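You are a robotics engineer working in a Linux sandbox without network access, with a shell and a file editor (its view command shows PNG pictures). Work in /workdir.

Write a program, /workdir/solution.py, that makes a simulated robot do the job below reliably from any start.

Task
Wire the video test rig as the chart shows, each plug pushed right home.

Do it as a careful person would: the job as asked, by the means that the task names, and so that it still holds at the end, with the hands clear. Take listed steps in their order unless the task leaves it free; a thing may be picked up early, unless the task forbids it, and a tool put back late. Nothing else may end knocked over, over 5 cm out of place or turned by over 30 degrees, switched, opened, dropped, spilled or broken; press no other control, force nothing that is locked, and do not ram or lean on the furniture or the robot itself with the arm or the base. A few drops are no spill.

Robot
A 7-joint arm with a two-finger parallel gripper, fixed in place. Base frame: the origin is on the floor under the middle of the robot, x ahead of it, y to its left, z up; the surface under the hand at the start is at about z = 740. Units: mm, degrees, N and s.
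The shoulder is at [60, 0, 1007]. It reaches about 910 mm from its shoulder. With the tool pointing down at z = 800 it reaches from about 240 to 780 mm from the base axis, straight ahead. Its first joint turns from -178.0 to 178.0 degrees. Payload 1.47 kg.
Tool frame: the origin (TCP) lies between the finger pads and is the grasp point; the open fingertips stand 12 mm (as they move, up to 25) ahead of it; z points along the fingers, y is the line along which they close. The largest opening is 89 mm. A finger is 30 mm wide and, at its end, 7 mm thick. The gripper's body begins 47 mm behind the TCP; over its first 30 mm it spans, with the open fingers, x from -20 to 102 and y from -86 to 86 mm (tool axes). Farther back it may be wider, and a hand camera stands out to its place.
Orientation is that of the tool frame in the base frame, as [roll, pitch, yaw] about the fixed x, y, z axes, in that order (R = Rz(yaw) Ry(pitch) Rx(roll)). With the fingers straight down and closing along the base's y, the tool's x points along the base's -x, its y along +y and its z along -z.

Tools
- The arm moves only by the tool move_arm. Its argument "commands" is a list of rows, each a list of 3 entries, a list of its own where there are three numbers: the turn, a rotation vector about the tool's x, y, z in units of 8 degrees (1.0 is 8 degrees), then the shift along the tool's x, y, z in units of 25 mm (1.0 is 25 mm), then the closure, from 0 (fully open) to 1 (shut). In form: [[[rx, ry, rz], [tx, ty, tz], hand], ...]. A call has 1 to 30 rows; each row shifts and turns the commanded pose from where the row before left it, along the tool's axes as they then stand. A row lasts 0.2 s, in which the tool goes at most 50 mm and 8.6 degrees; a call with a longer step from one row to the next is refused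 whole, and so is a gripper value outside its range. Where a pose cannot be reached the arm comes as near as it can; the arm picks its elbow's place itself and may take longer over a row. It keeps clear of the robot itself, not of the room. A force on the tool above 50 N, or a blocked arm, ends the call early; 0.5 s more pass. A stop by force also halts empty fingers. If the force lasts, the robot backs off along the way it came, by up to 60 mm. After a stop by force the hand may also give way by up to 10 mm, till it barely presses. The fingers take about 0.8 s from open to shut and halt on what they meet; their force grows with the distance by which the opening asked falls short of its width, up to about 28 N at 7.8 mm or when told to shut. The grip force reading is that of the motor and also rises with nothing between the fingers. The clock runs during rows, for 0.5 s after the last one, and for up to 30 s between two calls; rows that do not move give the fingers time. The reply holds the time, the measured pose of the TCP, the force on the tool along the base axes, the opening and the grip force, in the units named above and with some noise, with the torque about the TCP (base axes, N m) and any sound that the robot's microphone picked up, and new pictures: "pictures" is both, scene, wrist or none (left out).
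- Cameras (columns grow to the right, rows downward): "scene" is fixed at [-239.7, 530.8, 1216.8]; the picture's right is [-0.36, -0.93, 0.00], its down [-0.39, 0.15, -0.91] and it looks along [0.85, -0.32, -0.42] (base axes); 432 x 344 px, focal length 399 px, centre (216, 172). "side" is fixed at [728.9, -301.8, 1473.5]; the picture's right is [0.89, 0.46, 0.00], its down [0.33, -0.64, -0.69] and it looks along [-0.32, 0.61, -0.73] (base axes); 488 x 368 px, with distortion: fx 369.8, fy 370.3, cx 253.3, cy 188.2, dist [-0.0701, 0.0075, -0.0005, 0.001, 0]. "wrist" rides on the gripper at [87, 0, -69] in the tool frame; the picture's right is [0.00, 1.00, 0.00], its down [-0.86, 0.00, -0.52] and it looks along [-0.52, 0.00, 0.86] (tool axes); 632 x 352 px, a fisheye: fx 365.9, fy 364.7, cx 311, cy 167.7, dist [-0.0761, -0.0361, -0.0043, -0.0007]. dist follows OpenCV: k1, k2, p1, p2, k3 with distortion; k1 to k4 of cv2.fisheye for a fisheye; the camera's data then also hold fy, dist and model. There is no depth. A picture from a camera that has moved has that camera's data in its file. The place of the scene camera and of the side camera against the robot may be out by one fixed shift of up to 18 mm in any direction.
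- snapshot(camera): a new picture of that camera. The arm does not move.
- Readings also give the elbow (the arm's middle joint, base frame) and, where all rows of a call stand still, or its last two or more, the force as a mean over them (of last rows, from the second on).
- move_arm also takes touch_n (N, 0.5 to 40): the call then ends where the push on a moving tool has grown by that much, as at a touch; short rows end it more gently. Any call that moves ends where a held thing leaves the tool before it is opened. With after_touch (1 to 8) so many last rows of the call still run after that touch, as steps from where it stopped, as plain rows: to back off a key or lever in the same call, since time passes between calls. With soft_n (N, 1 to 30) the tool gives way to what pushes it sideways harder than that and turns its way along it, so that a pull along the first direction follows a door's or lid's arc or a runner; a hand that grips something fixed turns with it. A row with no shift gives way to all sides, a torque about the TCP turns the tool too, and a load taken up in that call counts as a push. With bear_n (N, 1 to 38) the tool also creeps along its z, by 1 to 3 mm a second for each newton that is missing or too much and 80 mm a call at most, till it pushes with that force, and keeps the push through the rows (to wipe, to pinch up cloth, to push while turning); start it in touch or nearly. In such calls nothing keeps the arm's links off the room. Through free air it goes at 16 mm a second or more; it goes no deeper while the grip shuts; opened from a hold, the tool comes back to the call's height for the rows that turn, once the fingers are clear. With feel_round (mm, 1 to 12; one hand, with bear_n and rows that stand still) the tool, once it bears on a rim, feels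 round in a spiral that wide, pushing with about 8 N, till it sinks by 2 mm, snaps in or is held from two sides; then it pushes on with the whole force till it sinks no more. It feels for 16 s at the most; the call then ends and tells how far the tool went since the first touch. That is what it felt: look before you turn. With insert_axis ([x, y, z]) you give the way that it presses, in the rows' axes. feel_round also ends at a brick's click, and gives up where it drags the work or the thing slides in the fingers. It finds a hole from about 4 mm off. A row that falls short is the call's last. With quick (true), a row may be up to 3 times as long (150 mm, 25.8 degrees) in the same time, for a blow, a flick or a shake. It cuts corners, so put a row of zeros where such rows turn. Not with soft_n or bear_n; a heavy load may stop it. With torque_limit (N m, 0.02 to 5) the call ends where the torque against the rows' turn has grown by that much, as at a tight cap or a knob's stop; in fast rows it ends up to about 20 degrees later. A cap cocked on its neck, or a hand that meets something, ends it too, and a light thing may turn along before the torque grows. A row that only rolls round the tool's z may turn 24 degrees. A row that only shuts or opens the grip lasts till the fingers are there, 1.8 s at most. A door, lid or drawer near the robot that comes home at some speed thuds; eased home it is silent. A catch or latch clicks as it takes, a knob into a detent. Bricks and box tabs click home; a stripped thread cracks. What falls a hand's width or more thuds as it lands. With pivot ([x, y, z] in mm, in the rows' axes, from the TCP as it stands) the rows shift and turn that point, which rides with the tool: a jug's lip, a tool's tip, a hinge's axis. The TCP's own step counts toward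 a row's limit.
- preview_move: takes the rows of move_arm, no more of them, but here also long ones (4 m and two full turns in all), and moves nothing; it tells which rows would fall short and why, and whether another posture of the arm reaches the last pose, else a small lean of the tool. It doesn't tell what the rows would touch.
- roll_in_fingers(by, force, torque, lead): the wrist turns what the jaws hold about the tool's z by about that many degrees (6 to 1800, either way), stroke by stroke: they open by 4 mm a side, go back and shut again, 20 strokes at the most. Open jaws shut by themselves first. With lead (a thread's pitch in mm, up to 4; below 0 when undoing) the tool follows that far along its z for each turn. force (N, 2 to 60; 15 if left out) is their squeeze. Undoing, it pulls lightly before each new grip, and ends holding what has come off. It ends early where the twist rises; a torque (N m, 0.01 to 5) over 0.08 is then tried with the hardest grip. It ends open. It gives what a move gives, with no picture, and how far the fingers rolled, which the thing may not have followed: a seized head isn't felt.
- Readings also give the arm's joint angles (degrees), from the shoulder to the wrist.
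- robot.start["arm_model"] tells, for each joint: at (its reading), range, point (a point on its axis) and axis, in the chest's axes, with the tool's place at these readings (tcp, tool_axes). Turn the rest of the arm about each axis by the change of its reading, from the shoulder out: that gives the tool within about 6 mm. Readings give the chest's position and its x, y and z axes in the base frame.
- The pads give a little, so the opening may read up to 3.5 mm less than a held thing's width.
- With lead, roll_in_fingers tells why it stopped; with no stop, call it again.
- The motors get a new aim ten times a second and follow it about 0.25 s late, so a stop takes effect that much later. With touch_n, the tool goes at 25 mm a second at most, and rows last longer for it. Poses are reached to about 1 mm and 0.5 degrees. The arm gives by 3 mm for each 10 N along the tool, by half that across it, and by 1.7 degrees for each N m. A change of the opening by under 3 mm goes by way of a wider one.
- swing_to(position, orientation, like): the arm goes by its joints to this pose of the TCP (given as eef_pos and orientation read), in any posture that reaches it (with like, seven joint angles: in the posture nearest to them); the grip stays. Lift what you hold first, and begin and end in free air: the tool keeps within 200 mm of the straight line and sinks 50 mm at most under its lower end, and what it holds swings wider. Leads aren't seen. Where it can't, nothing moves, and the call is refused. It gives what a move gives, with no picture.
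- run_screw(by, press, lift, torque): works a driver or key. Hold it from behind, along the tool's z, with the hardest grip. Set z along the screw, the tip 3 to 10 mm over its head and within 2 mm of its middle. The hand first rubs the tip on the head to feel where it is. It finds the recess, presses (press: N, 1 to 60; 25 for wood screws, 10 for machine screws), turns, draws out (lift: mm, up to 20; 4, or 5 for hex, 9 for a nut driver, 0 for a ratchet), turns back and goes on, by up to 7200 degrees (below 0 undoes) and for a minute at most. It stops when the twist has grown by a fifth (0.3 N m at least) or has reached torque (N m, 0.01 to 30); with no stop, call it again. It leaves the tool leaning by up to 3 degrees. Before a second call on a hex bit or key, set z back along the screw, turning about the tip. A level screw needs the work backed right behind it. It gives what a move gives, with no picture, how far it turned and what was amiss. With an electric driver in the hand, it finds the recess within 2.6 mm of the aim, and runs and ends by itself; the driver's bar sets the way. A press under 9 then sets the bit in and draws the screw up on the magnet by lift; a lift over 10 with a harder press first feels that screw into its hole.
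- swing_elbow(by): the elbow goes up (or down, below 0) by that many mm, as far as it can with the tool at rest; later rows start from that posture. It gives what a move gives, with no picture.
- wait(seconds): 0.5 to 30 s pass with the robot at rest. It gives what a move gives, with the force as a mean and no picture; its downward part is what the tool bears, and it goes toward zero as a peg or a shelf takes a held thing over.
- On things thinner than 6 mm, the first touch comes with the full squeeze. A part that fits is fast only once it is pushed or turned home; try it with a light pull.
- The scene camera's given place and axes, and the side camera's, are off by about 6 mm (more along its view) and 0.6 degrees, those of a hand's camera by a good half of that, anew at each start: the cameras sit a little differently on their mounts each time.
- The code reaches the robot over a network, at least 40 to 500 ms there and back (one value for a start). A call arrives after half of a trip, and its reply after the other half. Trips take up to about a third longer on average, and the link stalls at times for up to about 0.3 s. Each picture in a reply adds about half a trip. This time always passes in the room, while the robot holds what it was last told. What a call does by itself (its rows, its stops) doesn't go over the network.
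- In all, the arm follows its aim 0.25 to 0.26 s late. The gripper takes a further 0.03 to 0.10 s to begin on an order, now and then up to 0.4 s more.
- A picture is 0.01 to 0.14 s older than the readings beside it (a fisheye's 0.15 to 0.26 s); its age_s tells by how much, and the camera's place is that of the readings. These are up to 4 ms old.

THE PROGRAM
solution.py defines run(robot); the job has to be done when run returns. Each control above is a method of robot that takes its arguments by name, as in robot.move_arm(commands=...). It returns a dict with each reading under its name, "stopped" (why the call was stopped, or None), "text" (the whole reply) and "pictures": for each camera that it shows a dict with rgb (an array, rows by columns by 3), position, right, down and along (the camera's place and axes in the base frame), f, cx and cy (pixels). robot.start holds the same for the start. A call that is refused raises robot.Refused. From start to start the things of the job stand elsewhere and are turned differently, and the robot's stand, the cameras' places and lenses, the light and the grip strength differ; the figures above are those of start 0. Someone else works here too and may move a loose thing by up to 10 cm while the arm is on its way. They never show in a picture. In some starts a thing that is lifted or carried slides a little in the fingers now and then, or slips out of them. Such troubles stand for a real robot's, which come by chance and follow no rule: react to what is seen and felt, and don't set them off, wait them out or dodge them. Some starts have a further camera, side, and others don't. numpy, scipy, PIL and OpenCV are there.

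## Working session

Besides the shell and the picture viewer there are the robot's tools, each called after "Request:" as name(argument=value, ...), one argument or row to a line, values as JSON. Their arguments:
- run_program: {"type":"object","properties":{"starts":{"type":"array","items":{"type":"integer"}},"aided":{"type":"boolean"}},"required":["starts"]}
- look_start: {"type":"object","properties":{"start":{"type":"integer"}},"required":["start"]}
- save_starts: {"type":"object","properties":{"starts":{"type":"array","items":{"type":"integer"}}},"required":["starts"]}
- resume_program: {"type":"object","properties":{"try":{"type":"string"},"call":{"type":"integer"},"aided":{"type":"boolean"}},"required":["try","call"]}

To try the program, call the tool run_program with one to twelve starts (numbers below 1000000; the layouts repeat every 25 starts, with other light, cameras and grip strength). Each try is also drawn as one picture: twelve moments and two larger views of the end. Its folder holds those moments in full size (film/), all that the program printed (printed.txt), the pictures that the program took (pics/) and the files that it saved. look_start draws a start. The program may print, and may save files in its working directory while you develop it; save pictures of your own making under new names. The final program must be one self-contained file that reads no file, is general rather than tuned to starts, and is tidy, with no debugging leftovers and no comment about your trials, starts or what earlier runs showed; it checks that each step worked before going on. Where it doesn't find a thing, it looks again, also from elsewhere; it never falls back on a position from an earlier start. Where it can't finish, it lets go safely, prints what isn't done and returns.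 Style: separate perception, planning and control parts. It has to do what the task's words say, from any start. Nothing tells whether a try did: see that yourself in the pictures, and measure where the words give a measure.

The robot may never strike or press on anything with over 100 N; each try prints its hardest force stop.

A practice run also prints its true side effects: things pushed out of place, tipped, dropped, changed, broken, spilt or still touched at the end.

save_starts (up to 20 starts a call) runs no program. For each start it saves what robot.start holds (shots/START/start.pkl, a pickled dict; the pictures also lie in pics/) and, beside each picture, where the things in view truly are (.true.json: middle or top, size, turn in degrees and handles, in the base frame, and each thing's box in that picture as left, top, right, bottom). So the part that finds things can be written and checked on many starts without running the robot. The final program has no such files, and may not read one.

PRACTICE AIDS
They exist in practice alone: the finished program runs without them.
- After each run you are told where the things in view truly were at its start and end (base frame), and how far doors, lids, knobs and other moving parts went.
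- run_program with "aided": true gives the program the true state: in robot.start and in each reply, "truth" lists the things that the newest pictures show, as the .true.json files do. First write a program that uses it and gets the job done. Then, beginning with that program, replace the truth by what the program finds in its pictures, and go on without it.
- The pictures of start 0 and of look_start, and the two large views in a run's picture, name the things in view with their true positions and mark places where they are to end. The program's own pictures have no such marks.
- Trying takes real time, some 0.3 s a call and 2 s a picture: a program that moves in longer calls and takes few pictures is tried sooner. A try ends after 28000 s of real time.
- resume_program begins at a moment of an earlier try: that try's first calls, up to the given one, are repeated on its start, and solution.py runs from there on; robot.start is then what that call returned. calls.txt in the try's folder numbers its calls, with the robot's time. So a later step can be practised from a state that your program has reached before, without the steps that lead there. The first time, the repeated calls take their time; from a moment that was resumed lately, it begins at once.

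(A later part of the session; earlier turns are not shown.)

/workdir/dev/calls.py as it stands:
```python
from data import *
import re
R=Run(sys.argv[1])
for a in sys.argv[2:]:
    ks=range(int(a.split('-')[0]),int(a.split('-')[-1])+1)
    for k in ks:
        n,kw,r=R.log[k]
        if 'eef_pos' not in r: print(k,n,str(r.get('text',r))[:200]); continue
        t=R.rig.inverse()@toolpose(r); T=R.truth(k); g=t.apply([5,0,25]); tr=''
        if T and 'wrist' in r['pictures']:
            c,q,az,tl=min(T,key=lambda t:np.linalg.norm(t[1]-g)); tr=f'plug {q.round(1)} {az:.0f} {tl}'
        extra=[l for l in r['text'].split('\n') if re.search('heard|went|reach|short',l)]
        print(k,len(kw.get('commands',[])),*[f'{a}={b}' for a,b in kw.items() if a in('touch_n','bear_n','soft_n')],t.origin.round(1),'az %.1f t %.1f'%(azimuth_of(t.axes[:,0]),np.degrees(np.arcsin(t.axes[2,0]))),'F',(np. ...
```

View /workdir/view/z.png

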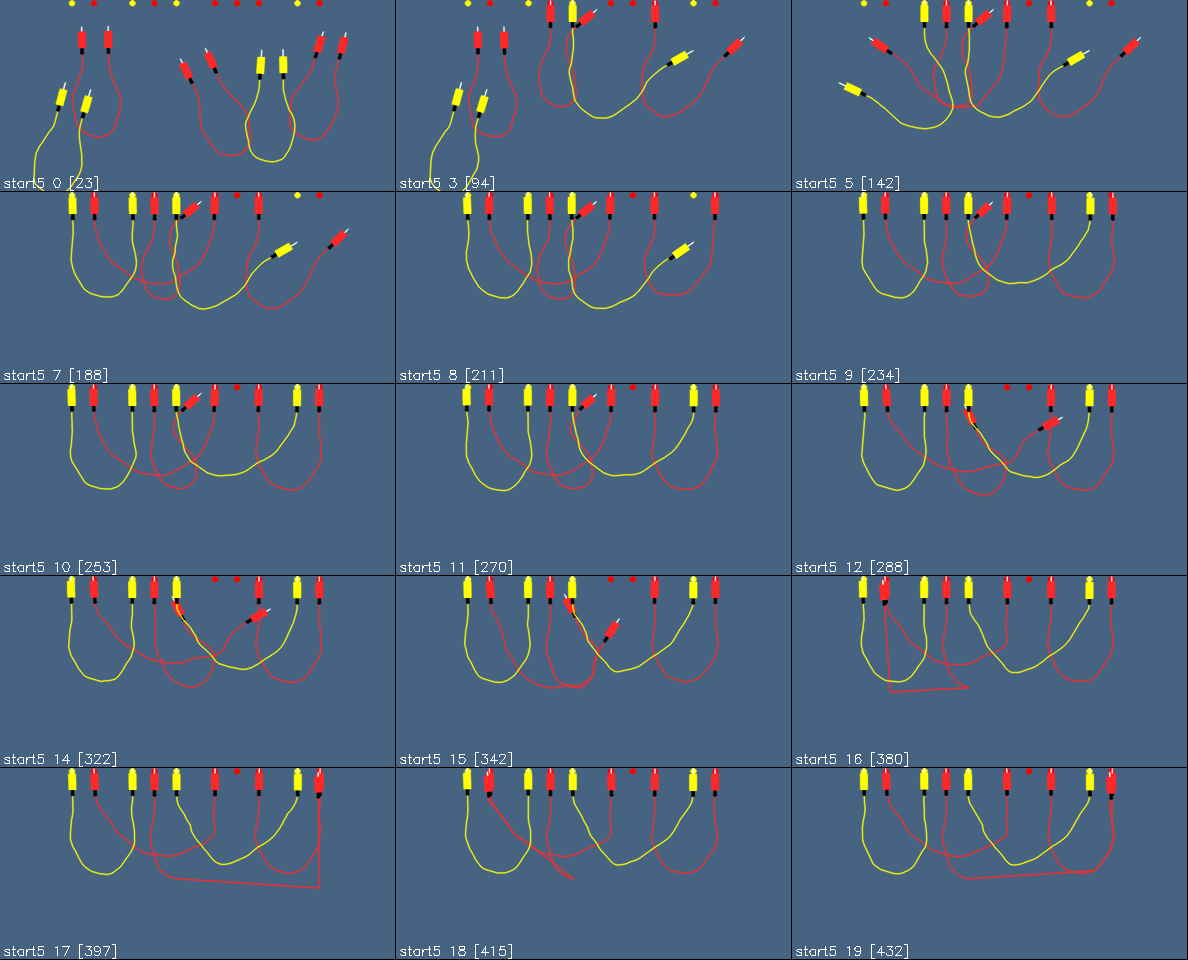

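```bash
cd /workdir/dev && grep -v trace ../runs/010_start10/out.txt | awk -F'[][]' '$2>=150 && $2<=268' | cut -c1-120; python3 calls.py 010_start10 159 161 163 165 167-170 186-188 203-204 255-256| cut -c1-130
```

```text
[150] DBG gaps 3:1.0 6:1.3 7:1.2 8:1.3 9:1.1
[151] DBG plug_in R [  61.3 -108.8    6.5] az 69.8 p 0.0 -> 1
[153] DBG close R [  63.1 -107.9   12.7] az 69.5 p 2.6 0.95
[153] DBG grasp [0. 0. 0.] 24 20.2 0
[157] DBG hold 12.8 [ 0.3 -0.1] [-0.18 -0.29 -0.03]
[159] DBG carried [0.3 0.1] 12.8 [ 0.07 -0.78  0.9 ]
[161] DBG probe 0 0 [ 0.18 -8.36  2.07] [ 0.49 -1.63  1.3 ] 0.3
[163] DBG probe 0 2 [-0.24 -8.8   0.92] [-0.43 -1.27  0.1 ] 0.4
[165] DBG probe 0 -2 [-0.29 -8.94 -2.23] [ 0.35 -0.5  -1.1 ] 0.5
[167] DBG probe 1.8 1 [ 1.56 -6.75  1.52] [-1.13 -0.14 -0.3 ] 0.6
[168] DBG push False [41.39 -4.53 34.88] [ -0.88 -17.53   0.6 ] False [ 0.7 -2.2]
[181] DBG gaps 1:6.0 3:1.4 6:0.9 7:1.3 8:1.4 9:1.1
[181] DBG push_again 1
[186] DBG hold 13.3 [2.2 0.9] [ 1.06 -0.09  0.21]
[187] DBG push False [40.04 -3.83 37.02] [  3.71 -20.87   6.  ] False [-0.2 -1.3]
[198] DBG gaps 1:5.3 3:1.0 6:1.2 7:1.7 8:2.0 9:1.7
[198] DBG push_again 1
[203] DBG hold 13.2 [1.8 0.6] [-0.2  -0.55  0.03]
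[204] DBG push False [40.18 -3.98 38.11] [  0.32 -19.45   5.5 ] False [-0.2 -1.2]
[215] DBG gaps 1:5.4 3:1.1 6:1.3 7:2.1 8:2.3 9:2.2
[215] DBG push_again 1
[220] DBG hold 13.3 [1.9 1. ] [-0.33  0.06  0.11]
[221] DBG push False [40.57 -3.84 38.22] [ -2.37 -17.89   5.3 ] False [-0.2 -1.3]
[234] DBG gaps 1:5.6 3:0.9 6:1.0 7:1.3 8:1.4 9:1.1
[234] DBG push_again 1
[239] DBG hold 13.0 [2.2 1.4] [ 0.27 -0.41 -0.03]
[240] DBG push True [40.48 -0.61 40.68] [ 0.35 -1.49  0.9 ] True [-0.  -4.7]
[250] DBG gaps 1:2.2 3:1.1 6:1.4 7:1.6 8:1.9 9:1.6
[250] DBG push_again 1
[255] DBG hold 13.4 [ 2.  -2.6] [ 0.4  -0.21  0.13]
[256] DBG push False [40.31  0.01 39.97] [  1.67 -17.4    8.3 ] False [-0.  -0.7]
[267] DBG gaps 1:1.8 3:0.7 6:0.4 7:1.7 8:1.8 9:1.7
[268] DBG plug_in Y [-81.3 -58.4   6.5] az 72.2 p 0.0 -> 0
159 10 [ 41.1 -58.9  68.5] az 90.0 t 25.1 F [ 0.1 -0.8  0.9] o 12.8 plug [ 40.4 -44.6  36.6] 90 90  
161 7 touch_n=5 [ 40.5 -37.4  68.8] az 90.0 t 25.1 F [ 0.5 -1.6  1.3] o 12.8 plug [ 40.4 -23.3  37.6] 90 91 stopped in row 7: the 
163 7 touch_n=5 [ 40.  -37.6  67.9] az 90.1 t 24.6 F [-0.4 -1.3  0.1] o 12.8 plug [ 39.7 -22.6  36.6] 90 92 stopped in row 6: the 
165 7 touch_n=5 [ 39.8 -37.9  64.6] az 90.3 t 24.9 F [ 0.4 -0.5 -1.1] o 12.8 plug [ 40.4 -23.3  34.6] 90 93 stopped in row 6: the 
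167 7 touch_n=5 [ 41.8 -35.6  68.5] az 89.8 t 24.6 F [-1.1 -0.1 -0.3] o 12.8 plug [ 41.1 -21.2  38.6] 92 95 stopped in row 7: the 
168 15 touch_n=22.0 [ 41.7 -32.5  62.7] az 90.0 t 22.9 F [ -0.9 -17.5   0.6] o 12.8 plug [ 41.1 -18.4  34.6] 92 105  
169 2 [ 41.5 -32.5  63.2] az 89.9 t 22.9 F [-0.3  2.8 -0.1] o 12.8 plug [ 41.1 -18.4  35.6] 92 104  
170 1 [ 40.9 -34.   62.5] az 89.9 t 22.9 F [0.2 0.5 0.4] o 25.7   
186 1 [ 39.6 -35.9  61.9] az 90.0 t 24.8 F [ 1.1 -0.1  0.2] o 13.3 plug [ 39.7 -18.4  36.6] 89 99  
187 13 touch_n=22.0 [ 40.1 -34.2  59.5] az 90.0 t 23.7 F [  3.7 -20.9   6. ] o 13.3 plug [ 40.4 -17.7  35.6] 89 103  
188 2 [ 40.1 -34.2  59.6] az 90.0 t 23.7 F [-0.3  2.3 -0.1] o 13.3 plug [ 40.4 -17.7  35.6] 89 103  
203 1 [ 40.6 -35.6  61.4] az 90.2 t 24.9 F [-0.2 -0.6  0. ] o 13.2 plug [ 40.4 -19.1  37.6] 90 98  
204 12 touch_n=22.0 [ 40.5 -34.5  60.1] az 90.4 t 23.8 F [  0.3 -19.4   5.5] o 13.2 plug [ 40.4 -17.7  36.6] 90 101  
255 1 [ 40.2 -31.8  60.2] az 89.9 t 24.9 F [ 0.4 -0.2  0.1] o 13.4 plug [ 40.4 -14.9  38.6] 89 95  
256 9 touch_n=22.0 [ 40.2 -31.3  60.5] az 90.0 t 24.3 F [  1.7 -17.4   8.3] o 13.4 plug [ 39.7 -14.2  38.6] 90 94  
```

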